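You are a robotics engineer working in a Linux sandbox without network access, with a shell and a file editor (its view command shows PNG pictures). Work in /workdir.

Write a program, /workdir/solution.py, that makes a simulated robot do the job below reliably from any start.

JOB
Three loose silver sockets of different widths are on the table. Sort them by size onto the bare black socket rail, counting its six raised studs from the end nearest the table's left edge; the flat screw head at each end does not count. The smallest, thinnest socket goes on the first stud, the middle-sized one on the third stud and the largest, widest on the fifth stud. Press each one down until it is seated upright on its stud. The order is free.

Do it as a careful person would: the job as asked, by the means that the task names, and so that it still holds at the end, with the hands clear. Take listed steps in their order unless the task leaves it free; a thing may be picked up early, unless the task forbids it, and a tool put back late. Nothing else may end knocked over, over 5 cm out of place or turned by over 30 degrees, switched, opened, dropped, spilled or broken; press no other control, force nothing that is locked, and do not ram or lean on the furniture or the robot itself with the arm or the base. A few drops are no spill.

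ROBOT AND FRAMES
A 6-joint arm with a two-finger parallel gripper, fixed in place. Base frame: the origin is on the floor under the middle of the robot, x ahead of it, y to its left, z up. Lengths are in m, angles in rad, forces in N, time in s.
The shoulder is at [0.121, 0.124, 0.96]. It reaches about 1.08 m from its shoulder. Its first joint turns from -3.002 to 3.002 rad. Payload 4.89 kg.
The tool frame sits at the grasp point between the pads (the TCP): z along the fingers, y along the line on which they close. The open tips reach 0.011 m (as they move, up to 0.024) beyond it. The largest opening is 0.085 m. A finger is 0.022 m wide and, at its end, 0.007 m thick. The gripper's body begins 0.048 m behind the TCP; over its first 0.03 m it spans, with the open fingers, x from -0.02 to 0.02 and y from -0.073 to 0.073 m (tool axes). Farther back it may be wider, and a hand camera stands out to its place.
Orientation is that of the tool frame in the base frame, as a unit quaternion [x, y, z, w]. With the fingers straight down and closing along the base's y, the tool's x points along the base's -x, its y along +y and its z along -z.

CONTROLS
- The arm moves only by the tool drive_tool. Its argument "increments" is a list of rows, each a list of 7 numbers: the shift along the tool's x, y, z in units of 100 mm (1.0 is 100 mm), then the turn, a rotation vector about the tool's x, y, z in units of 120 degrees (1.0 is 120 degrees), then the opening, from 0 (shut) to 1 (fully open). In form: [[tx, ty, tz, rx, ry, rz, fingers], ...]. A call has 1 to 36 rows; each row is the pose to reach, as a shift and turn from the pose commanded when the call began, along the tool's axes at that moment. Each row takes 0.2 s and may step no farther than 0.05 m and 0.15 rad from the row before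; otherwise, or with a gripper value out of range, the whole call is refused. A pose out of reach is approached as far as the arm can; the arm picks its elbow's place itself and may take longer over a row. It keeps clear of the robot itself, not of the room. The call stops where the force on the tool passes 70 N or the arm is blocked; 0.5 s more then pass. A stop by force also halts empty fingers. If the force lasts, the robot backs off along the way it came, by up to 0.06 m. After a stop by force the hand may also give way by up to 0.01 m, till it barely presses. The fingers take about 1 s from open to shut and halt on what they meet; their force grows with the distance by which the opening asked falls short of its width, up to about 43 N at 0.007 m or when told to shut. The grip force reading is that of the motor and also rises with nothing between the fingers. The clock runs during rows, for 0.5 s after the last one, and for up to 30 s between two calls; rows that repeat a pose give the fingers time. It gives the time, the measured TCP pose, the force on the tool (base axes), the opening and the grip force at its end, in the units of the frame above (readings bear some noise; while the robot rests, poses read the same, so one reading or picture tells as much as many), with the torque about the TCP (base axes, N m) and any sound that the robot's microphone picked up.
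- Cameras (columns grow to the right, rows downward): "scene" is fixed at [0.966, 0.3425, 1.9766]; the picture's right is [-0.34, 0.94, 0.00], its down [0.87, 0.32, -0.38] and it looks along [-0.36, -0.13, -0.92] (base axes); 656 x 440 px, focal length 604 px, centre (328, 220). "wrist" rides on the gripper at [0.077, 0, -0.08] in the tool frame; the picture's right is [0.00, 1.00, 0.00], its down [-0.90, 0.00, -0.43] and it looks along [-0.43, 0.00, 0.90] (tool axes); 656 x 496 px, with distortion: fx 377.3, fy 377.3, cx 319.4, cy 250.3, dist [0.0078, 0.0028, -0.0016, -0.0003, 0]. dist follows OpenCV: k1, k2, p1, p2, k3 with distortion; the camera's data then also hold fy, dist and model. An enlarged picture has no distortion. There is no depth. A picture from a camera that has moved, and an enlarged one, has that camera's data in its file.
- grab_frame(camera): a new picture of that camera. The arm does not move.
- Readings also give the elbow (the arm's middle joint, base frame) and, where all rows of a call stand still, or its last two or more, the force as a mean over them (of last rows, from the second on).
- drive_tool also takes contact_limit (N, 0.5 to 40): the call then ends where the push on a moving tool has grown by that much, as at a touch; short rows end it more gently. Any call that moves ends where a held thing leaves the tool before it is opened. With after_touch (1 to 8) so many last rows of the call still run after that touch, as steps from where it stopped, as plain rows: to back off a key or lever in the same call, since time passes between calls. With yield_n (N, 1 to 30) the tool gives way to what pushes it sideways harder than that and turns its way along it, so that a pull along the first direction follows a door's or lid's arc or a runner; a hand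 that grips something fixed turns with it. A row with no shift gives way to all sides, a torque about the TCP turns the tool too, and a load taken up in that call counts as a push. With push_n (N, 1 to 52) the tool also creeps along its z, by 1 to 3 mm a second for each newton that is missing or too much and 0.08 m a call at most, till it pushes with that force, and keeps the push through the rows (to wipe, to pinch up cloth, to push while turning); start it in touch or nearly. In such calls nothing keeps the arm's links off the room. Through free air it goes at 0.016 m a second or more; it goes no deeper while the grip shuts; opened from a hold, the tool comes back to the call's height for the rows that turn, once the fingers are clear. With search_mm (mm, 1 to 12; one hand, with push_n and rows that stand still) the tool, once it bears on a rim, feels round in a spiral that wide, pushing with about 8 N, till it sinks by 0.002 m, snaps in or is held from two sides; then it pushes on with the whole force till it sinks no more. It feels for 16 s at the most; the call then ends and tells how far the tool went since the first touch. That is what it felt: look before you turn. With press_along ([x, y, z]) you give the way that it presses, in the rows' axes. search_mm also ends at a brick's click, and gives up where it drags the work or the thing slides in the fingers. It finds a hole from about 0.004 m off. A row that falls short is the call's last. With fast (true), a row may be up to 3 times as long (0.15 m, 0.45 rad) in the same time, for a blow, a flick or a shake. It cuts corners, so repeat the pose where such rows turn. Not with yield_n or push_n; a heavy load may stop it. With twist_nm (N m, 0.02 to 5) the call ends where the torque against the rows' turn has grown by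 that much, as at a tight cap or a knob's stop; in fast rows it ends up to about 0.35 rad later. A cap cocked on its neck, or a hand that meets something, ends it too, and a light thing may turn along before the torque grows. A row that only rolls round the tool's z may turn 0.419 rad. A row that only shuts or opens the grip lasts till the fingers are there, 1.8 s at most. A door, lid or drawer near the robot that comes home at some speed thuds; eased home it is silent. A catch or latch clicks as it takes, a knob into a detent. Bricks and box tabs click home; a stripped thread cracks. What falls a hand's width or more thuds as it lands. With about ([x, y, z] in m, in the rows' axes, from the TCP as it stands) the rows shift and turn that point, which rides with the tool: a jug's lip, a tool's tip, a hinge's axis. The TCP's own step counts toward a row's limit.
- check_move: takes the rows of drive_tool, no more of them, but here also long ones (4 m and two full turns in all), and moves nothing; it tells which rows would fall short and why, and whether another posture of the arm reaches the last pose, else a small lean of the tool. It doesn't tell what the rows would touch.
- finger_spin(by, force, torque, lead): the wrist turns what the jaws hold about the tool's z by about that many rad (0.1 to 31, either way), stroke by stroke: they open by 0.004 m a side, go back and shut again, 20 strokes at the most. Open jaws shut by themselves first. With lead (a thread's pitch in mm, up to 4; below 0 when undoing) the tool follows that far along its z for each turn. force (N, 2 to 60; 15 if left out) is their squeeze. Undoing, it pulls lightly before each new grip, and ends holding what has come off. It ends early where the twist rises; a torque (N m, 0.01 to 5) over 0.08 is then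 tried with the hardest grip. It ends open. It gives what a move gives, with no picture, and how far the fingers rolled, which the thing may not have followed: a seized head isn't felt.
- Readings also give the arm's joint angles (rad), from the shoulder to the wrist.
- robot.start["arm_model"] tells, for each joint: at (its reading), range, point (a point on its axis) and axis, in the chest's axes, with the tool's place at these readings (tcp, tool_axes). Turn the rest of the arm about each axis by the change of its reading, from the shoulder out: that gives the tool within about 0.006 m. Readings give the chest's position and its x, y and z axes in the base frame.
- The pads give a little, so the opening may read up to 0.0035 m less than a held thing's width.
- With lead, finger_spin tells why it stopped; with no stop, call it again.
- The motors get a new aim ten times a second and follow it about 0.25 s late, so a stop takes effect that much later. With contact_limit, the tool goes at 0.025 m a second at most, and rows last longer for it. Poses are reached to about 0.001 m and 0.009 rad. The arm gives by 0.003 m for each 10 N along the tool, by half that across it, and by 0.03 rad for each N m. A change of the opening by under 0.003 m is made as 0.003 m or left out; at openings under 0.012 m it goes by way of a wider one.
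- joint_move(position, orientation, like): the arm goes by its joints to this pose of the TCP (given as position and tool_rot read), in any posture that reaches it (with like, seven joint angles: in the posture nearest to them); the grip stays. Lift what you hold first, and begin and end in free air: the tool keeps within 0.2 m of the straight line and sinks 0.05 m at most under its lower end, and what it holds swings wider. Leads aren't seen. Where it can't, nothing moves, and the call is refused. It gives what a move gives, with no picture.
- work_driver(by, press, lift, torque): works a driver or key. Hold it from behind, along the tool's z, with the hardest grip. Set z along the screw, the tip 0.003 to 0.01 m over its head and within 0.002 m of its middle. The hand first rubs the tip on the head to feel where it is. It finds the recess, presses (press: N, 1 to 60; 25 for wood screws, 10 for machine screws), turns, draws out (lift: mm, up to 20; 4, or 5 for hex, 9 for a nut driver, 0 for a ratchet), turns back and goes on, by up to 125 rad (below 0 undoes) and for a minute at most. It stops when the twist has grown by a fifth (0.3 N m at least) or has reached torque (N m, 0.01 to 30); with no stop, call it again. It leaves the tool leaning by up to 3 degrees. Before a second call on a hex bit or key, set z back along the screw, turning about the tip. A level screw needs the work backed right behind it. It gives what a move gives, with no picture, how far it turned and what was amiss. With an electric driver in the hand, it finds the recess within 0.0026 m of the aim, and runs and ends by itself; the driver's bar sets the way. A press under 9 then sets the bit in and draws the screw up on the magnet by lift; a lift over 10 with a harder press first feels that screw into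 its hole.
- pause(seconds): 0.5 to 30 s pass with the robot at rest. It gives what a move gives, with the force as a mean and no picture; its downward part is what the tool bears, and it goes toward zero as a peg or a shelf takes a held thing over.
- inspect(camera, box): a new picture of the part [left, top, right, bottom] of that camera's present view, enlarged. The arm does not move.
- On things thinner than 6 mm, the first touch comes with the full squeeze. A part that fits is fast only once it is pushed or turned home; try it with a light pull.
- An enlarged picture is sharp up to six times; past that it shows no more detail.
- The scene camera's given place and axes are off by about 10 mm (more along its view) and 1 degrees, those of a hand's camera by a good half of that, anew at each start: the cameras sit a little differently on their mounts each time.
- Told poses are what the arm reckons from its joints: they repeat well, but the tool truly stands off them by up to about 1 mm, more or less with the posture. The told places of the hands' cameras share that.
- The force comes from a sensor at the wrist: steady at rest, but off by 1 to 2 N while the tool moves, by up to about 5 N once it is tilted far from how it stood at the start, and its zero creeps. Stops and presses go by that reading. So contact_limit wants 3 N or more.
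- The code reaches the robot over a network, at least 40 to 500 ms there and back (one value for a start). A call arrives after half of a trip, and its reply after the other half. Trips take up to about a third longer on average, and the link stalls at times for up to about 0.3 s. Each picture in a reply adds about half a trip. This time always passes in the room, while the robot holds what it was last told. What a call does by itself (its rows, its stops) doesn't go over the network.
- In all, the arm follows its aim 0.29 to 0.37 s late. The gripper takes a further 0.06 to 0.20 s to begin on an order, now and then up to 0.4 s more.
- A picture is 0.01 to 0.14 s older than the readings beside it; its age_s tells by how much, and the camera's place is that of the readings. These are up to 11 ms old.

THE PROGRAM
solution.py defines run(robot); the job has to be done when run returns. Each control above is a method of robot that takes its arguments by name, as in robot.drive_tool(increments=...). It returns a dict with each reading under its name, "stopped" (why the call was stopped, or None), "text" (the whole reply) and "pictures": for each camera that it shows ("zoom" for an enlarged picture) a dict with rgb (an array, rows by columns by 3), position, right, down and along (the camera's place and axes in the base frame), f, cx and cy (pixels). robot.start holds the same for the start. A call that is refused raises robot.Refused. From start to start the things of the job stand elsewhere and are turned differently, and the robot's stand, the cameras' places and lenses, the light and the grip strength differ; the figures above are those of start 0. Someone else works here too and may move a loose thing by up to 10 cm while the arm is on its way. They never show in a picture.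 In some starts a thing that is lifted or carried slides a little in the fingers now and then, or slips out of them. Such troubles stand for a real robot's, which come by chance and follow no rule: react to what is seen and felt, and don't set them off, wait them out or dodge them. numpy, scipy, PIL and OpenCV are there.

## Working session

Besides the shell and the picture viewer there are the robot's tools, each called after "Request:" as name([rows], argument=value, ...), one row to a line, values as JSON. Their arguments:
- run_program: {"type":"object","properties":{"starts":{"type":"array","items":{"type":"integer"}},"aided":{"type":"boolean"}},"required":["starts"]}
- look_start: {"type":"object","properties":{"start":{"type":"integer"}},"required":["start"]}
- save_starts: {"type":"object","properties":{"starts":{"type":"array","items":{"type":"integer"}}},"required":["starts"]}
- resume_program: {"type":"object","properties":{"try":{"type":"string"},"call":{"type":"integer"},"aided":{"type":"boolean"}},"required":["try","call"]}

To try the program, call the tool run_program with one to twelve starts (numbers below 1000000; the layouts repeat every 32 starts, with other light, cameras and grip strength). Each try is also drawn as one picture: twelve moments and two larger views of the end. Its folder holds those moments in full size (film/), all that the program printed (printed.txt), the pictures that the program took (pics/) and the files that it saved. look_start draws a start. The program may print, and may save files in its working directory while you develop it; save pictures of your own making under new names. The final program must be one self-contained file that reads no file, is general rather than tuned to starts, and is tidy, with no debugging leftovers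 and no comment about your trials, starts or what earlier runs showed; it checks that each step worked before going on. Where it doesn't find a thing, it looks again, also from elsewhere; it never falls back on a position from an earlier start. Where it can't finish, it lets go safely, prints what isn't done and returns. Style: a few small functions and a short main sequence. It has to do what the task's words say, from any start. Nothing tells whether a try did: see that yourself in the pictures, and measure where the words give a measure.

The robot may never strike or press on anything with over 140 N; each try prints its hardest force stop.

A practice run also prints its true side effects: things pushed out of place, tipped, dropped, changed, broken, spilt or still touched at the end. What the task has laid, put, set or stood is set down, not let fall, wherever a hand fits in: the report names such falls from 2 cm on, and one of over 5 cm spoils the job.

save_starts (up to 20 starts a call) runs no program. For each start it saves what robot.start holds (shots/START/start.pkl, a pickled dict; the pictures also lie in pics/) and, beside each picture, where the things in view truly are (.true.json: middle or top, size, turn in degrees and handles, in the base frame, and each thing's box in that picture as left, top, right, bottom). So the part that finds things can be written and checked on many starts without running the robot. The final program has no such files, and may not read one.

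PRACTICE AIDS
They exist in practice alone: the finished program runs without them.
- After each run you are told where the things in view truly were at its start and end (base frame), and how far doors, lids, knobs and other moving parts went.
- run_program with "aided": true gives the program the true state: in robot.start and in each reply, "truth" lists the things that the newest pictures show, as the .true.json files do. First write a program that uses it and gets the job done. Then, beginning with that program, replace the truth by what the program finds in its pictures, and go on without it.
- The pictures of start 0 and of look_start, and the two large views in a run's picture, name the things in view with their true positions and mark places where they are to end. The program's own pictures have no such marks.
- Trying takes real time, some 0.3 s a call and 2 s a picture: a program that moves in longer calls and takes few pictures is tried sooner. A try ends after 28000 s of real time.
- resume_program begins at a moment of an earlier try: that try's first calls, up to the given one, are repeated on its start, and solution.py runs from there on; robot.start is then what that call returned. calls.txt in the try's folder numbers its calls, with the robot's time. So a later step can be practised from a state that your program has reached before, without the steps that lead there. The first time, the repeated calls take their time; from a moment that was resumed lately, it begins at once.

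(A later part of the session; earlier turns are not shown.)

Request:
run_program(starts=[0,1,2,3,5,10], aided=true)

```text
start 0: the program ran to its end; ended at 139 s after 111 calls; force stops 0; side effects: none; picture: runs/009_start0/film.png
truly, at the start (base frame, m): socket middle [0.41, 0.359, 0.732], turned 159.0 degrees; socket stud middle [0.703, 0.446, 0.728], turned -45.0 degrees; socket middle [0.394, 0.459, 0.732], turned -93.0 degrees; socket stud middle [0.749, 0.399, 0.728], turned -45.0 degrees; socket middle [0.616, 0.406, 0.732], turned 178.0 degrees; socket stud middle [0.796, 0.352, 0.728], turned -45.0 degrees
truly, at the end (base frame, m): socket middle [0.703, 0.446, 0.742], turned 135.0 degrees; socket stud middle [0.703, 0.446, 0.728], turned -45.0 degrees; socket middle [0.749, 0.399, 0.742], turned -138.0 degrees; socket stud middle [0.749, 0.399, 0.728], turned -45.0 degrees; socket middle [0.796, 0.352, 0.742], turned 134.0 degrees; socket stud middle [0.796, 0.352, 0.728], turned -45.0 degrees; bolt middle [0.827, 0.396, 0.729], turned -10.0 degrees; nut middle [0.838, 0.287, 0.724], turned -45.0 degrees; bolt middle [0.774, 0.449, 0.729], turned -35.0 degrees; nut middle [0.862, 0.271, 0.724], turned -20.0 degrees; nut middle [0.886, 0.256, 0.724], turned 5.0 degrees; air line plug middle [0.934, 0.362, 0.726], turned -45.0 degrees; air valve lever middle [0.801, 0.515, 0.927], turned to 0.0 degrees (shut 0.0, open 90.0); hex key middle [0.99, 0.326, 0.722], turned -95.0 degrees; washer middle [0.955, 0.177, 0.721], turned -45.0 degrees; washer middle [0.981, 0.162, 0.721], turned -45.0 degrees
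truly, parts that move: air valve lever turns from 0 (shut) to 90 (open) degrees: 0 at the start, 0 to 0 on the way, 0 at the end; pressure knob turns from 0 (shut) to 270 (open) degrees: 135 at the start, 135 to 135 on the way, 135 at the end; compressor switch turns from 0 (shut) to 90 (open) degrees: 0 at the start, 0 to 0 on the way, 0 at the end; safety valve ring slides from 0 (shut) to 8 (open) mm: -0 at the start, -0 to -0 on the way, -0 at the end
 3.2] 0.0191  None
   T [([0.796, 0.353, 0.743], 134.0, 0, [0.73, 0.755])] tcp [0.7961 0.3519 0.7904]
2 top 129.3 [0.7965, 0.352, 0.7792] [-0.4, 0.4, 1.4] 0.0  stopped in row 6: the force on the tool changed by as much as was asked; the commanded pose now lies on the row's line, as far along as the tool got
  press 15 131.5 [0.7969, 0.352, 0.7789] [-1.1, 0.3, 14.7] 0.0  None
  press 25 133.6 [0.7974, 0.352, 0.7785] [-4.5, -0.8, 24.3] 0.0  None
  press 35 135.7 [0.7972, 0.3521, 0.7775] [-7.1, -4.3, 36.3] 0.0 snap None
  up 137.5 [0.7962, 0.3519, 0.8041] [-0.6, 0.1, 0.6] 0.0  None
   T [([0.796, 0.352, 0.742], 134.0, 0, [0.729, 0.754])] tcp [0.7962 0.3522 0.8052]

start 1: the program ran to its end; ended at 148 s after 113 calls; force stops 0; side effects: none; picture: runs/009_start1/film.png
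truly, at the start (base frame, m): socket middle [0.089, 0.654, 0.732], turned 8.0 degrees; socket stud middle [0.232, 0.812, 0.728], turned 0.0 degrees; socket middle [0.01, 0.729, 0.732], turned 135.0 degrees; socket stud middle [0.298, 0.812, 0.728], turned 0.0 degrees; socket middle [0.244, 0.764, 0.732], turned 151.0 degrees; socket stud middle [0.364, 0.812, 0.728], turned 0.0 degrees
truly, at the end (base frame, m): socket middle [0.232, 0.812, 0.742], turned 1.0 degrees; socket stud middle [0.232, 0.812, 0.728], turned 0.0 degrees; socket middle [0.298, 0.812, 0.742], turned -180.0 degrees; socket stud middle [0.298, 0.812, 0.728], turned 0.0 degrees; socket middle [0.364, 0.812, 0.742], turned 180.0 degrees; socket stud middle [0.364, 0.812, 0.728], turned 0.0 degrees; bolt middle [0.355, 0.887, 0.729], turned 35.0 degrees; nut middle [0.44, 0.817, 0.724], turned 0.0 degrees; nut middle [0.468, 0.823, 0.724], turned 25.0 degrees; bolt middle [0.28, 0.887, 0.729], turned 10.0 degrees; nut middle [0.496, 0.829, 0.724], turned 50.0 degrees; air line plug middle [0.455, 0.916, 0.726], turned 0.0 degrees; air valve lever middle [0.253, 0.93, 0.927], turned to 0.0 degrees (shut 0.0, open 90.0); hex key middle [0.52, 0.93, 0.722], turned -50.0 degrees; washer middle [0.63, 0.808, 0.721], turned 0.0 degrees; spanner middle [0.08, 0.83, 0.724], turned 8.0 degrees
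truly, parts that move: air valve lever turns from 0 (shut) to 90 (open) degrees: 0 at the start, 0 to 0 on the way, 0 at the end; pressure knob turns from 0 (shut) to 270 (open) degrees: 135 at the start, 135 to 135 on the way, 135 at the end; compressor switch turns from 0 (shut) to 90 (open) degrees: 0 at the start, 0 to 0 on the way, 0 at the end; safety valve ring slides from 0 (shut) to 8 (open) mm: -0 at the start, -0 to -0 on the way, -0 at the end; drain cock turns from 0 (shut) to 90 (open) degrees: 0 at the start, 0 to 0 on the way, 0 at the end
ong as the tool
   T [([0.364, 0.812, 0.743], -180.0, 0, [0.73, 0.755])] tcp [0.3633 0.8125 0.7899]
2 top 137.5 [0.3636, 0.8122, 0.7797] [0.1, -0.4, 1.4] 0.0  stopped in row 6: the force on the tool changed by as much as was asked; the commanded pose now lies on the row's line, as far along as the tool go
  press 15 139.7 [0.3638, 0.8124, 0.7793] [-1.7, -3.7, 15.1] 0.0  None
  press 25 141.9 [0.3642, 0.8126, 0.779] [-2.6, -4.0, 23.7] 0.0  None
  press 35 144.0 [0.3643, 0.8122, 0.7779] [-5.1, -9.2, 36.4] 0.0 snap None
  up 145.8 [0.3639, 0.8121, 0.8036] [-0.2, 0.0, 0.2] 0.0  None
   T [([0.364, 0.812, 0.742], 180.0, 0, [0.729, 0.754])] tcp [0.3643 0.8117 0.8046]

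start 2: the program ran to its end; ended at 157 s after 112 calls; force stops 0; side effects: none; picture: runs/009_start2/film.png
truly, at the start (base frame, m): socket middle [0.191, 0.505, 0.732], turned 85.0 degrees; socket stud middle [0.232, 0.762, 0.728], turned 0.0 degrees; socket middle [0.017, 0.613, 0.732], turned -108.0 degrees; socket stud middle [0.298, 0.762, 0.728], turned 0.0 degrees; socket middle [0.278, 0.631, 0.732], turned -150.0 degrees; socket stud middle [0.364, 0.762, 0.728], turned 0.0 degrees
truly, at the end (base frame, m): socket middle [0.232, 0.762, 0.742], turned 89.0 degrees; socket stud middle [0.232, 0.762, 0.728], turned 0.0 degrees; socket middle [0.298, 0.762, 0.742], turned -90.0 degrees; socket stud middle [0.298, 0.762, 0.728], turned 0.0 degrees; socket middle [0.364, 0.762, 0.742], turned -180.0 degrees; socket stud middle [0.364, 0.762, 0.728], turned 0.0 degrees; bolt middle [0.355, 0.804, 0.729], turned 35.0 degrees; nut middle [0.44, 0.734, 0.724], turned 0.0 degrees; bolt middle [0.28, 0.804, 0.729], turned 10.0 degrees; nut middle [0.468, 0.74, 0.724], turned 25.0 degrees; nut middle [0.496, 0.746, 0.724], turned 50.0 degrees; air line plug middle [0.455, 0.866, 0.726], turned 0.0 degrees; air valve lever middle [0.253, 0.88, 0.927], turned to 0.0 degrees (shut 0.0, open 90.0); hex key middle [0.52, 0.88, 0.722], turned -50.0 degrees; spanner middle [0.08, 0.78, 0.724], turned 8.0 degrees; pressure knob middle [0.17, 0.927, 0.962], turned to 135.0 degrees (shut 0.0, open 270.0)
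truly, parts that move: air valve lever turns from 0 (shut) to 90 (open) degrees: 0 at the start, 0 to 0 on the way, 0 at the end; pressure knob turns from 0 (shut) to 270 (open) degrees: 135 at the start, 135 to 135 on the way, 135 at the end; compressor switch turns from 0 (shut) to 90 (open) degrees: 0 at the start, 0 to 0 on the way, 0 at the end; safety valve ring slides from 0 (shut) to 8 (open) mm: -0 at the start, -0 to -0 on the way, -0 at the end; drain cock turns from 0 (shut) to 90 (open) degrees: 0 at the start, 0 to 0 on the way, 0 at the end
 as the tool 
   T [([0.364, 0.762, 0.743], -180.0, 0, [0.73, 0.755])] tcp [0.3637 0.761  0.7897]
2 top 146.3 [0.3637, 0.7625, 0.7794] [0.7, 0.6, 0.9] 0.0  stopped in row 6: the force on the tool changed by as much as was asked; the commanded pose now lies on the row's line, as far along as the tool got
  press 15 148.6 [0.364, 0.7628, 0.7791] [-1.5, -3.1, 15.7] 0.0  None
  press 25 150.9 [0.3646, 0.7628, 0.7786] [-2.0, -5.0, 26.4] 0.0  None
  press 35 153.2 [0.3645, 0.7625, 0.7776] [-3.0, -9.3, 34.8] 0.0 snap None
  up 155.0 [0.3645, 0.7628, 0.8043] [0.4, -0.1, -0.3] 0.0  None
   T [([0.364, 0.762, 0.742], -180.0, 0, [0.729, 0.754])] tcp [0.3636 0.7619 0.8052]

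start 3: the program ran to its end; ended at 139 s after 115 calls; force stops 0; side effects: none; picture: runs/009_start3/film.png
truly, at the start (base frame, m): socket middle [0.217, 0.492, 0.732], turned 98.0 degrees; socket stud middle [0.232, 0.762, 0.728], turned 0.0 degrees; socket middle [0.041, 0.575, 0.732], turned 126.0 degrees; socket stud middle [0.298, 0.762, 0.728], turned 0.0 degrees; socket middle [0.234, 0.622, 0.732], turned 118.0 degrees; socket stud middle [0.364, 0.762, 0.728], turned 0.0 degrees; spanner middle [0.07, 0.725, 0.723], turned 3.0 degrees; spanner middle [0.08, 0.78, 0.724], turned 8.0 degrees
truly, at the end (base frame, m): socket middle [0.232, 0.762, 0.742], turned 78.0 degrees; socket stud middle [0.232, 0.762, 0.728], turned 0.0 degrees; socket middle [0.298, 0.762, 0.742], turned 90.0 degrees; socket stud middle [0.298, 0.762, 0.728], turned 0.0 degrees; socket middle [0.364, 0.762, 0.742], turned 101.0 degrees; socket stud middle [0.364, 0.762, 0.728], turned 0.0 degrees; bolt middle [0.405, 0.815, 0.729], turned 35.0 degrees; bolt middle [0.33, 0.815, 0.729], turned 10.0 degrees; nut middle [0.49, 0.745, 0.724], turned 0.0 degrees; air line plug middle [0.455, 0.866, 0.726], turned 0.0 degrees; nut middle [0.518, 0.751, 0.724], turned 25.0 degrees; air valve lever middle [0.253, 0.88, 0.927], turned to 0.0 degrees (shut 0.0, open 90.0); hex key middle [0.52, 0.88, 0.722], turned -50.0 degrees; washer middle [0.63, 0.758, 0.721], turned 0.0 degrees; spanner middle [0.08, 0.78, 0.724], turned 8.0 degrees; spanner middle [0.07, 0.725, 0.723], turned 3.0 degrees
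truly, parts that move: air valve lever turns from 0 (shut) to 90 (open) degrees: 0 at the start, 0 to 0 on the way, 0 at the end; drain cock turns from 0 (shut) to 90 (open) degrees: 0 at the start, 0 to 0 on the way, 0 at the end
5 0.7619 0.7762]
2 touch 3 120.0 [0.3634, 0.7619, 0.7642] [0.0, 0.0, 1.5] 0.0193  None
   T [([0.364, 0.762, 0.743], 101.0, 0, [0.73, 0.755])] tcp [0.3649 0.7627 0.7899]
2 top 131.1 [0.3643, 0.7623, 0.7791] [0.4, 0.3, 1.2] 0.0  stopped in row 7: the force on the tool changed by as much as was asked; the commanded pose now lies on the row's line, as far along as the tool got
  press 15 133.3 [0.3648, 0.7629, 0.7784] [-1.1, -2.7, 15.3] 0.0  None
  press 25 135.4 [0.3649, 0.7624, 0.7774] [-3.4, -6.5, 24.6] 0.0 snap None
  up 137.1 [0.3648, 0.7622, 0.8091] [0.6, 0.2, -0.3] 0.0  None
   T [([0.364, 0.762, 0.742], 101.0, 0, [0.729, 0.754])] tcp [0.364  0.7619 0.8053]

start 5: the program ran to its end; ended at 161 s after 114 calls; force stops 0; side effects: none; picture: runs/009_start5/film.png
truly, at the start (base frame, m): socket middle [0.161, 0.505, 0.732], turned -2.0 degrees; socket stud middle [0.232, 0.762, 0.728], turned 0.0 degrees; socket middle [0.133, 0.646, 0.732], turned 76.0 degrees; socket stud middle [0.298, 0.762, 0.728], turned 0.0 degrees; socket middle [0.198, 0.58, 0.732], turned 81.0 degrees; socket stud middle [0.364, 0.762, 0.728], turned 0.0 degrees; spanner middle [0.07, 0.725, 0.723], turned 3.0 degrees; spanner middle [0.08, 0.78, 0.724], turned 8.0 degrees; air valve lever middle [0.253, 0.88, 0.927], turned to 0.0 degrees (shut 0.0, open 90.0); compressor switch middle [0.012, 0.883, 0.908], turned to 0.0 degrees (shut 0.0, open 90.0); pressure knob middle [0.17, 0.927, 0.962], turned to 135.0 degrees (shut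 0.0, open 270.0); safety valve ring middle [0.04, 0.927, 0.979], slid to -0.0 (shut 0.0, open 0.008); bolt middle [0.313, 0.815, 0.729], turned 10.0 degrees; drain cock middle [0.07, 0.881, 0.741], turned to 0.0 degrees (shut 0.0, open 90.0)
truly, at the end (base frame, m): socket middle [0.232, 0.762, 0.742], turned 1.0 degrees; socket stud middle [0.232, 0.762, 0.728], turned 0.0 degrees; socket middle [0.298, 0.762, 0.742], turned 90.0 degrees; socket stud middle [0.298, 0.762, 0.728], turned 0.0 degrees; socket middle [0.364, 0.762, 0.742], turned 90.0 degrees; socket stud middle [0.364, 0.762, 0.728], turned 0.0 degrees; bolt middle [0.388, 0.815, 0.729], turned 35.0 degrees; bolt middle [0.313, 0.815, 0.729], turned 10.0 degrees; nut middle [0.473, 0.745, 0.724], turned 0.0 degrees; nut middle [0.501, 0.751, 0.724], turned 25.0 degrees; air line plug middle [0.455, 0.866, 0.726], turned 0.0 degrees; air valve lever middle [0.253, 0.88, 0.927], turned to 0.0 degrees (shut 0.0, open 90.0); hex key middle [0.52, 0.88, 0.722], turned -50.0 degrees; spanner middle [0.08, 0.78, 0.724], turned 8.0 degrees; pressure knob middle [0.17, 0.927, 0.962], turned to 135.0 degrees (shut 0.0, open 270.0); spanner middle [0.07, 0.725, 0.723], turned 3.0 degrees
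truly, parts that move: air valve lever turns from 0 (shut) to 90 (open) degrees: 0 at the start, 0 to 0 on the way, 0 at the end; compressor switch turns from 0 (shut) to 90 (open) degrees: 0 at the start, 0 to 0 on the way, 0 at the end; pressure knob turns from 0 (shut) to 270 (open) degrees: 135 at the start, 135 to 135 on the way, 135 at the end; safety valve ring slides from 0 (shut) to 8 (open) mm: -0 at the start, -0 to -0 on the way, -0 at the end; drain cock turns from 0 (shut) to 90 (open) degrees: 0 at the start, 0 to 0 on the way, 0 at the end
along as the tool
   T [([0.364, 0.762, 0.743], 90.0, 0, [0.73, 0.755])] tcp [0.3636 0.7616 0.7898]
2 top 149.6 [0.3641, 0.7621, 0.7794] [-0.2, 0.2, 0.4] 0.0  stopped in row 5: the force on the tool changed by as much as was asked; the commanded pose now lies on the row's line, as far along as the tool go
  press 15 151.9 [0.3647, 0.7624, 0.7792] [-1.5, -1.8, 14.3] 0.0  None
  press 25 154.1 [0.3646, 0.7627, 0.779] [-1.8, -3.5, 23.8] 0.0  None
  press 35 156.4 [0.3647, 0.7622, 0.7778] [-2.9, -6.3, 35.5] 0.0 snap None
  up 158.3 [0.3642, 0.7618, 0.8042] [-0.1, 0.1, -0.8] 0.0  None
   T [([0.364, 0.762, 0.742], 90.0, 0, [0.729, 0.754])] tcp [0.3645 0.7621 0.805 ]

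start 10: the program ran to its end; ended at 152 s after 114 calls; force stops 0; side effects: none; picture: runs/009_start10/film.png
truly, at the start (base frame, m): socket middle [0.502, 0.307, 0.732], turned 152.0 degrees; socket stud middle [0.738, 0.41, 0.728], turned -45.0 degrees; socket middle [0.431, 0.481, 0.732], turned 119.0 degrees; socket stud middle [0.785, 0.364, 0.728], turned -45.0 degrees; socket middle [0.674, 0.403, 0.732], turned 109.0 degrees; socket stud middle [0.831, 0.317, 0.728], turned -45.0 degrees
truly, at the end (base frame, m): socket middle [0.738, 0.41, 0.742], turned 135.0 degrees; socket stud middle [0.738, 0.41, 0.728], turned -45.0 degrees; socket middle [0.785, 0.364, 0.742], turned 135.0 degrees; socket stud middle [0.785, 0.364, 0.728], turned -45.0 degrees; socket middle [0.831, 0.317, 0.742], turned 135.0 degrees; socket stud middle [0.831, 0.317, 0.728], turned -45.0 degrees; bolt middle [0.883, 0.34, 0.729], turned -10.0 degrees; bolt middle [0.83, 0.393, 0.729], turned -35.0 degrees; nut middle [0.894, 0.231, 0.724], turned -45.0 degrees; nut middle [0.918, 0.215, 0.724], turned -20.0 degrees; air line plug middle [0.969, 0.326, 0.726], turned -45.0 degrees; air valve lever middle [0.836, 0.479, 0.927], turned to 0.0 degrees (shut 0.0, open 90.0); hex key middle [1.025, 0.29, 0.722], turned -95.0 degrees; spanner middle [0.643, 0.531, 0.724], turned -37.0 degrees; pressure knob middle [0.811, 0.571, 0.962], turned to 135.0 degrees (shut 0.0, open 270.0); spanner middle [0.597, 0.499, 0.723], turned -42.0 degrees
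truly, parts that move: air valve lever turns from 0 (shut) to 90 (open) degrees: 0 at the start, 0 to 0 on the way, 0 at the end; pressure knob turns from 0 (shut) to 270 (open) degrees: 135 at the start, 135 to 135 on the way, 135 at the end; compressor switch turns from 0 (shut) to 90 (open) degrees: 0 at the start, 0 to 0 on the way, 0 at the end; safety valve ring slides from 0 (shut) to 8 (open) mm: -0 at the start, -0 to -0 on the way, -0 at the end; drain cock turns from 0 (shut) to 90 (open) degrees: 0 at the start, 0 to 0 on the way, 0 at the end
ng as the tool 
   T [([0.831, 0.317, 0.743], 135.0, 0, [0.73, 0.755])] tcp [0.8311 0.3168 0.7904]
2 top 141.3 [0.8308, 0.317, 0.7796] [0.5, -0.2, 0.4] 0.0  stopped in row 6: the force on the tool changed by as much as was asked; the commanded pose now lies on the row's line, as far along as the tool got
  press 15 143.6 [0.8317, 0.317, 0.7794] [-1.6, -0.8, 14.4] 0.0  None
  press 25 145.8 [0.8318, 0.3173, 0.7792] [-3.8, -2.3, 25.3] 0.0  None
  press 35 148.0 [0.8318, 0.3168, 0.7781] [-7.3, -3.8, 36.5] 0.0 snap None
  up 149.8 [0.8311, 0.3171, 0.803] [-0.5, -0.2, -0.3] 0.0  None
   T [([0.831, 0.317, 0.742], 135.0, 0, [0.729, 0.754])] tcp [0.8311 0.317  0.8052]
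```

```bash
cd /workdir; for d in runs/009_*; do echo $d $(grep snap $d/printed.txt | awk '{print $2, $6}' | tr '\n' ';'); done; grep -A1 -E "lift|carry" runs/009_start[13]/printed.txt -h | grep T | cut -c1-110; ls runs/009_start0; cat > lm.py <<'E'
import pickle,glob,cv2,numpy as np,sys
def load(pat='runs/009_*'):
    return {d.split('/')[-1]:pickle.load(open(d+'/log.pkl','rb')) for d in sorted(glob.glob(pat))}
def tile(g,nc,w,h=None,out='m.png'):
    h=h or w
    g=[cv2.resize(x if x.ndim==3 else cv2.cvtColor(x,cv2.COLOR_GRAY2RGB),(w,h),interpolation=cv2.INTER_AREA) for x in g]
    while len(g)%nc:g.append(g[0]*0)
    cv2.imwrite(out,np.vstack([np.hstack(g[r:r+nc]) for r in range(0,len(g),nc)])[:,:,::-1])
E
python3 -c "
from lm import *
L=load()
tile([e['pic']['rgb'] for l in L.values() for e in l if e['tag'] in('survey','calib')],6,328,248)
print([(e['tag'],e['pic']['rgb'].shape,e['pic']['f']) for e in L['009_start0'][:14]])
"
```

```text
runs/009_start0 25 0.7776];25 0.7777];35 0.7775];
runs/009_start1 25 0.778];35 0.7781];35 0.7779];
runs/009_start10 25 0.7781];35 0.7782];35 0.7781];
runs/009_start2 15 0.7782];25 0.778];35 0.7776];
runs/009_start3 25 0.7776];15 0.7778];25 0.7774];
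runs/009_start5 25 0.7779];25 0.7779];35 0.7778];
   T [([0.089, 0.654, 0.764], 8.0, 0, [0.751, 0.776])] tcp [0.0892 0.6539 0.7859]
   T [([0.232, 0.812, 0.754], 0.0, 0, [0.741, 0.766])] tcp [0.2324 0.8114 0.7762]
   T [([0.01, 0.729, 0.764], 135.0, 0, [0.751, 0.776])] tcp [0.0095 0.7286 0.7856]
   T [([0.297, 0.813, 0.755], 180.0, 0, [0.742, 0.767])] tcp [0.2974 0.8124 0.7767]
   T [([0.244, 0.764, 0.764], 151.0, 1, [0.751, 0.776])] tcp [0.2442 0.7636 0.7859]
   T [([0.364, 0.813, 0.754], 180.0, 1, [0.741, 0.767])] tcp [0.3643 0.8127 0.7762]
   T [([0.217, 0.492, 0.764], 98.0, 0, [0.752, 0.777])] tcp [0.2167 0.4919 0.7863]
   T [([0.232, 0.762, 0.754], 78.0, 0, [0.742, 0.767])] tcp [0.2322 0.7619 0.7763]
   T [([0.041, 0.576, 0.764], 126.0, 0, [0.752, 0.777])] tcp [0.0408 0.5755 0.7859]
   T [([0.298, 0.763, 0.754], 90.0, 1, [0.741, 0.766])] tcp [0.2972 0.7621 0.7755]
   T [([0.235, 0.622, 0.764], 118.0, 1, [0.752, 0.777])] tcp [0.234  0.622  0.7858]
   T [([0.364, 0.762, 0.755], 101.0, 0, [0.742, 0.767])] tcp [0.3635 0.7619 0.7762]
calls.txt
film
film.png
log.pkl
pics
printed.txt
solution.py
[('survey', (502, 656, 3), 380.1), ('far', (502, 656, 3), 1726.3), ('far', (502, 656, 3), 1722.5), ('far', (502, 656, 3), 1718.6), ('calib', (502, 656, 3), 380.1), ('calib', (502, 656, 3), 380.1), ('calib', (502, 656, 3), 380.1), ('calib', (502, 656, 3), 380.1), ('calib', (502, 656, 3), 380.1), ('top', (502, 656, 3), 1739.4), ('hover', (502, 656, 3), 1719.9), ('grip', (502, 656, 3), 1260.8), ('lift', (502, 656, 3), 1260.8), ('over', (502, 656, 3), 1261.4)]
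```

View /workdir/m.png

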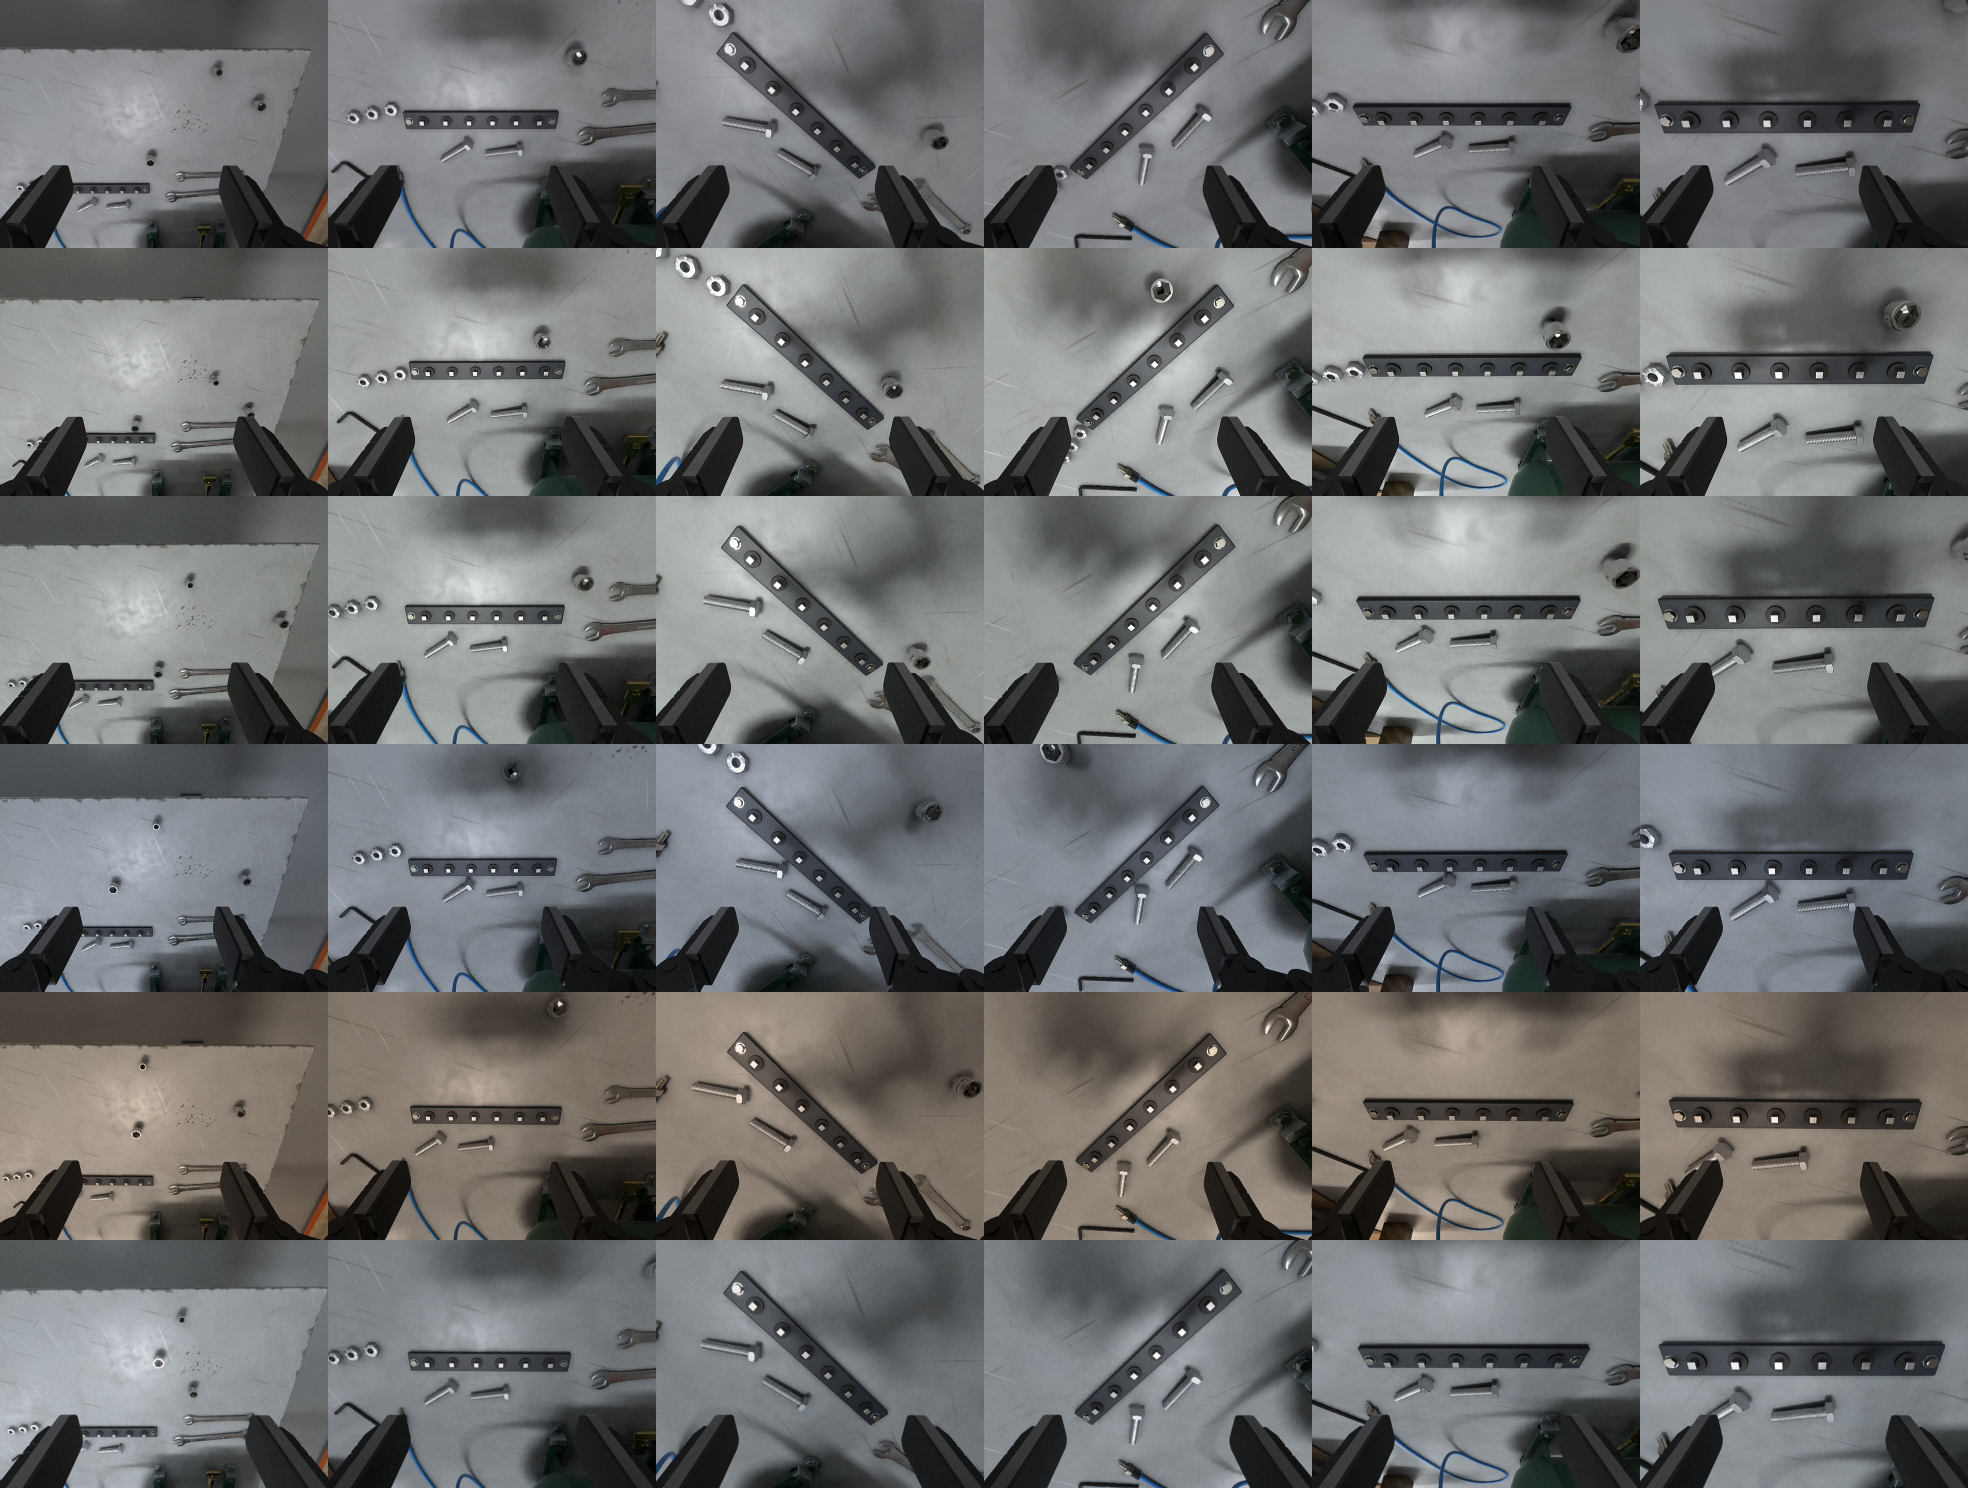

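```bash
cd /workdir; python3 -c "
from lm import *
L=load()
g=[]
for l in L.values():
  for t in ('far','top','hover'):
    g+=[e['pic']['rgb'][101:401,178:478] if t=='far' else e['pic']['rgb'][:,77:579] for e in l if e['tag']==t]
tile(g,9,216)
"
```

```text
(no output)
```

View /workdir/m.png

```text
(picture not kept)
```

```bash
cd /workdir; ls; cat > vis.py <<'E'
import cv2
import numpy as np
from scipy.optimize import least_squares
from scipy.spatial.transform import Rotation

UP = np.array([0.0, 0.0, 1.0])
TABLE_Z = 0.720
STUD_Z = TABLE_Z + 0.0165
PITCH = 0.033


def heading(yaw):
    return np.array([np.cos(yaw), np.sin(yaw), 0.0])


class View:
    """A picture with its camera: place, axes (right, down, along) and lens."""

    def __init__(self, picture, mount=np.zeros(6)):
        told = np.array([picture["right"], picture["down"], picture["along"]]).T
        self.place = picture["position"] + told @ mount[:3]
        self.axes = told @ Rotation.from_rotvec(mount[3:]).as_matrix()
        self.f, self.centre = picture["f"], np.array([picture["cx"], picture["cy"]])
        self.rgb = picture["rgb"]

    def pixel(self, points):
        seen = (points - self.place) @ self.axes
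        return self.centre + self.f * seen[..., :2] / np.maximum(seen[..., 2:], 1e-6)

    def point(self, pixel, z):
        ray = self.axes @ np.append((pixel - self.centre) / self.f, 1.0)
        return self.place + ray * (z - self.place[2]) / ray[2]

    def plan(self, middle, yaw, half, cell):
        """Grey picture of the level plane through middle, columns along yaw; and each cell's place."""
        a, b = (np.arange(-round(h / cell), round(h / cell) + 1) * cell for h in half)
        places = middle + a[None, :, None] * heading(yaw) + b[:, None, None] * heading(yaw + np.pi / 2)
        pixels = self.pixel(places).astype(np.float32)
        grey = self.rgb.mean(axis=2, dtype=np.float32)
        inside = cv2.remap(np.ones_like(grey), pixels, None, cv2.INTER_LINEAR) > 0.99
        return cv2.remap(grey, pixels, None, cv2.INTER_LINEAR, borderMode=cv2.BORDER_REPLICATE), places, inside


def rail_pattern(yaw, cell):
    """The rail from above: a dark bar with six light studs on a lighter table; and the pattern's mask."""
    x, y = np.meshgrid(*[np.arange(-round(0.125 / cell), round(0.125 / cell) + 1) * cell] * 2)
    along, across = x * np.cos(yaw) + y * np.sin(yaw), y * np.cos(yaw) - x * np.sin(yaw)
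    bar = (abs(along) < 0.107) & (abs(across) < 0.013)
    studs = (abs(along % PITCH - PITCH / 2) < 0.004) & (abs(along) < 3 * PITCH) & (abs(across) < 0.004)
    return np.where(bar & ~studs, 0, 1).astype(np.float32), (abs(along) < 0.115) & (abs(across) < 0.021)


def find_rail(view, middle, half, yaws):
    """The best match of the rail's pattern: (score, middle, direction)."""
    cell = 0.002
    grey, places, inside = view.plan(middle, 0.0, (half, half), cell)
    grey = np.log(grey + 20)
    best = (-1.0, None, None)
    for yaw in yaws:
        pattern, mask = rail_pattern(yaw, cell)
        weights = (mask / mask.sum()).astype(np.float32)
        pattern = (pattern - pattern[mask].mean()) / pattern[mask].std()
        mean = cv2.filter2D(grey, -1, weights)
        spread = np.sqrt(np.maximum(cv2.filter2D(grey * grey, -1, weights) - mean * mean, 0) + 0.01)
        score = cv2.filter2D(grey, -1, pattern * weights) / spread * inside
        peak = np.unravel_index(score.argmax(), score.shape)
        if score[peak] > best[0]:
            best = (score[peak], places[peak], yaw)
    return best
E
cat > t_rail.py <<'E'
from vis import *
import pickle,json,time
for i in range(32):
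    s=pickle.load(open(f'shots/{i}/start.pkl','rb'))
    t=[x for x in json.load(open(f'shots/{i}/pics/000_scene.true.json'))['things'] if x['name']=='socket stud']
    a,b=np.array(t[0]['centre']),np.array(t[2]['centre']); mid=a+(b-a)*2.5/4
    v=View(s['pictures']['scene']); t0=time.time()
    m=v.point(v.centre,0.73)
    sc,p,yaw=find_rail(v,m,0.7,np.radians(np.arange(0,180,3)))
    # runner-up with the rail painted out
    rgb=v.rgb.copy(); cv2.line(rgb,tuple(int(x) for x in v.pixel(a-(b-a)*.2)),tuple(int(x) for x in v.pixel(a+(b-a)*1.45)),(140,140,140),40); v.rgb=rgb
    s2=find_rail(v,m,0.7,np.radians(np.arange(0,180,3)))[0]
    print(i,round(sc,2),round(s2,2),np.round((p-mid)[:2]*1e3),round(np.degrees(yaw)),t[0]['yaw'],round(time.time()-t0,1))
E
python3 t_rail.py
```

```text
collect.py
lib.py
lm.py
m.png
mont.py
ov.py
ov0.png
ov1.png
ov2.png
ov3.png
pics
runs
shots
solution.py
start0
0 0.84 0.64 [-20.   7.] 135 -45.0 7.2
1 0.67 0.58 [ 12. -12.] 0 0.0 7.2
2 0.75 0.68 [-8.  2.] 0 0.0 7.2
3 0.51 0.48 [-17.  -8.] 0 0.0 7.2
4 0.62 0.48 [ 15. -24.] 0 0.0 7.6
5 0.58 0.58 [-285.  314.] 0 0.0 7.9
6 0.58 0.52 [ 3. -2.] 0 0.0 8.1
7 0.61 0.51 [18. -5.] 0 0.0 7.8
8 0.52 0.49 [3. 2.] 0 0.0 7.5
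9 0.66 0.48 [-3.  7.] 0 0.0 7.6
10 0.51 0.51 [ 81. 434.] 135 -45.0 8.0
11 0.54 0.51 [18.  0.] 0 0.0 8.0
12 0.57 0.44 [-11.  -0.] 0 0.0 8.0
13 0.67 0.46 [-25. -15.] 0 0.0 8.1
14 0.71 0.49 [ -6. -12.] 0 0.0 8.3
15 0.68 0.65 [1. 1.] 0 0.0 8.1
16 0.59 0.53 [ 27. -18.] 135 -45.0 8.4
17 0.61 0.47 [-13.   3.] 0 0.0 8.6
18 0.8 0.67 [ 5. -7.] 0 0.0 8.4
19 0.61 0.54 [-11. -15.] 0 0.0 8.1
20 0.75 0.61 [-6. -2.] 0 0.0 8.0
21 0.61 0.51 [-3. -5.] 135 -45.0 8.0
22 0.74 0.5 [19.  6.] 0 0.0 7.8
23 0.73 0.5 [-2.  3.] 135 -45.0 7.6
24 0.63 0.53 [-15.   4.] 135 -45.0 7.9
25 0.7 0.61 [ 0. -8.] 0 0.0 7.9
26 0.62 0.47 [-0. -4.] 0 0.0 7.9
27 0.75 0.48 [ 8. 17.] 0 0.0 7.9
28 0.71 0.47 [-17.  -1.] 0 0.0 8.1
29 0.8 0.46 [15. -9.] 0 0.0 8.2
30 0.58 0.58 [431. 110.] 93 0.0 8.1
31 0.53 0.48 [ 8. 11.] 0 0.0 7.8
```

```bash
cd /workdir; python3 - <<'E'
s=open('vis.py').read()
s=s[:s.index('def rail_pattern')]+'''def peaks(score, size, least):
    """Row and column of each local maximum above least, the strongest first."""
    found = np.argwhere((score >= cv2.dilate(score, np.ones((size, size), np.uint8))) & (score > least))
    return found[np.argsort(-score[tuple(found.T)])]


def find_stud_row(view, middle, half):
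    """The six stud tops, as an evenly spaced row of light spots on a dark bar; None if there is none."""
    cell = 0.001
    grey, places, inside = view.plan(middle, 0.0, (half, half), cell)
    grey = np.log(cv2.GaussianBlur(grey, (0, 0), 1.0) + 15)
    ground = cv2.morphologyEx(grey, cv2.MORPH_OPEN, cv2.getStructuringElement(cv2.MORPH_ELLIPSE, (13, 13)))
    spot = cv2.GaussianBlur(grey - ground, (0, 0), 2.0) * inside
    near = cv2.dilate(spot, np.ones((3, 3), np.uint8))
    spots = peaks(spot, 11, 0.15)[:600]
    best, row = 0.0, None
    for first in spots:
        for last in spots[abs(np.linalg.norm(spots - first, axis=1) * cell / (5 * PITCH) - 1) < 0.07]:
            line = np.linspace(first, last, 11)
            side = (last - first)[::-1] * [1, -1] * 0.022 / (5 * PITCH)
            at = lambda image, cells: image[tuple(np.clip(np.rint(cells).astype(int), 0, len(image) - 1).T)]
            gaps = at(grey, line[1::2]).max()
            beside = min(np.median(at(grey, line + side)), np.median(at(grey, line - side)))
            score = min(at(near, line[::2]).min(), beside - gaps)
            if score > best:
                best, row = score, np.linspace(places[tuple(first)], places[tuple(last)], 6)
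    return best, row
'''
open('vis.py','w').write(s)
E
cat > t_rail.py <<'E'
from vis import *
import pickle,json,time
from lm import *
for i in range(32):
    s=pickle.load(open(f'shots/{i}/start.pkl','rb'))
    t=[x for x in json.load(open(f'shots/{i}/pics/000_scene.true.json'))['things'] if x['name']=='socket stud']
    a,b=np.array(t[0]['centre']),np.array(t[2]['centre']); mid=a+(b-a)*2.5/4
    v=View(s['pictures']['scene']); t0=time.time()
    m=v.point(v.centre,STUD_Z)
    sc,row=find_stud_row(v,m,0.7);t1=time.time()-t0
    rgb=v.rgb.copy(); cv2.line(rgb,tuple(int(x) for x in v.pixel(a-(b-a)*.2)),tuple(int(x) for x in v.pixel(a+(b-a)*1.45)),(140,140,140),40); v.rgb=rgb
    s2=find_stud_row(v,m,0.7)[0]
    print(i,round(sc,2),round(s2,2),np.round((row.mean(0)-mid)[:2]*1e3),round(t1,1),end=' | ')
print()
for n,l in load().items():
    t=[x for x in l[0]['truth'] if x['name']=='socket stud']
    a,b=np.array(t[0]['centre']),np.array(t[2]['centre']); mid=a+(b-a)*2.5/4; mid[2]=STUD_Z
    for e in l:
        if e['tag']=='calib':
            sc,row=find_stud_row(View(e['pic']),mid,0.16); print(round(sc,2),row is not None and np.round((row.mean(0)-mid)[:2]*1e3),end=' ')
    print()
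E
python3 t_rail.py
```

```text
0 0.61 0.01 [-18.   5.] 0.3 | 1 0.43 0.01 [  9. -10.] 0.2 | 2 0.5 0.03 [-8.  2.] 0.2 | 3 0.34 0.01 [-5. -4.] 0.2 | 4 0.4 0.0 [ 14. -22.] 0.1 | 5 0.39 0.01 [ -9. -10.] 0.2 | 6 0.36 0.04 [-1. -0.] 0.2 | 7 0.3 0.0 [ 6. -2.] 0.2 | 8 0.32 0.02 [-7.  6.] 0.2 | 9 0.49 0.0 [-5.  8.] 0.1 | 10 0.32 0.01 [10. 12.] 0.2 | 11 0.27 0.13 [7. 4.] 0.2 | 12 0.41 0.0 [-12.   0.] 0.1 | 13 0.48 0.0 [-24. -15.] 0.1 | 14 0.5 0.0 [ -7. -12.] 0.1 | 15 0.36 0.02 [-1.  3.] 0.2 | 16 0.38 0.03 [ 26. -14.] 0.2 | 17 0.42 0.02 [-14.   5.] 0.2 | 18 0.56 0.03 [ 5. -6.] 0.1 | 19 0.37 0.16 [-12. -15.] 0.1 | 20 0.59 0.05 [-7. -1.] 0.1 | 21 0.31 0.02 [-8.  5.] 0.2 | 22 0.53 0.02 [17.  8.] 0.2 | 23 0.46 0.0 [-3.  5.] 0.1 | 24 0.32 0.02 [-16.   6.] 0.2 | 25 0.4 0.0 [-0. -8.] 0.2 | 26 0.45 0.0 [-3. -3.] 0.1 | 27 0.57 0.02 [ 5. 16.] 0.2 | 28 0.56 0.0 [-18.  -2.] 0.1 | 29 0.55 0.02 [14. -9.] 0.1 | 30 0.37 0.12 [-7.  1.] 0.2 | 31 0.34 0.01 [ 5. 12.] 0.2 | 
0.32 [  5. -10.] 0.22 [ 9. -4.] 0.31 [ -2. -11.] 0.13 [ 17. -44.] 0.12 [ 21. -38.] 
0.26 [1. 0.] 0.21 [2. 0.] 0.3 [2. 0.] 0.13 [  4. -16.] 0.08 [2. 1.] 
0.29 [ 2. -5.] 0.2 [ 5. -2.] 0.26 [-3. -4.] 0.15 [ -5. -14.] 0.0 False 
0.24 [8. 0.] 0.23 [7. 5.] 0.33 [ 7. -5.] 0.09 [ 11. -10.] 0.14 [9. 0.] 
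0.22 [4. 2.] 0.19 [2. 5.] 0.26 [ 5. -2.] 0.1 [ 8. -9.] 0.03 [6. 2.] 
0.28 [-3. -1.] 0.05 [ -5. -10.] 0.16 [-6. -1.] 0.17 [ -5. -16.] 0.03 [-7. -8.] 
```

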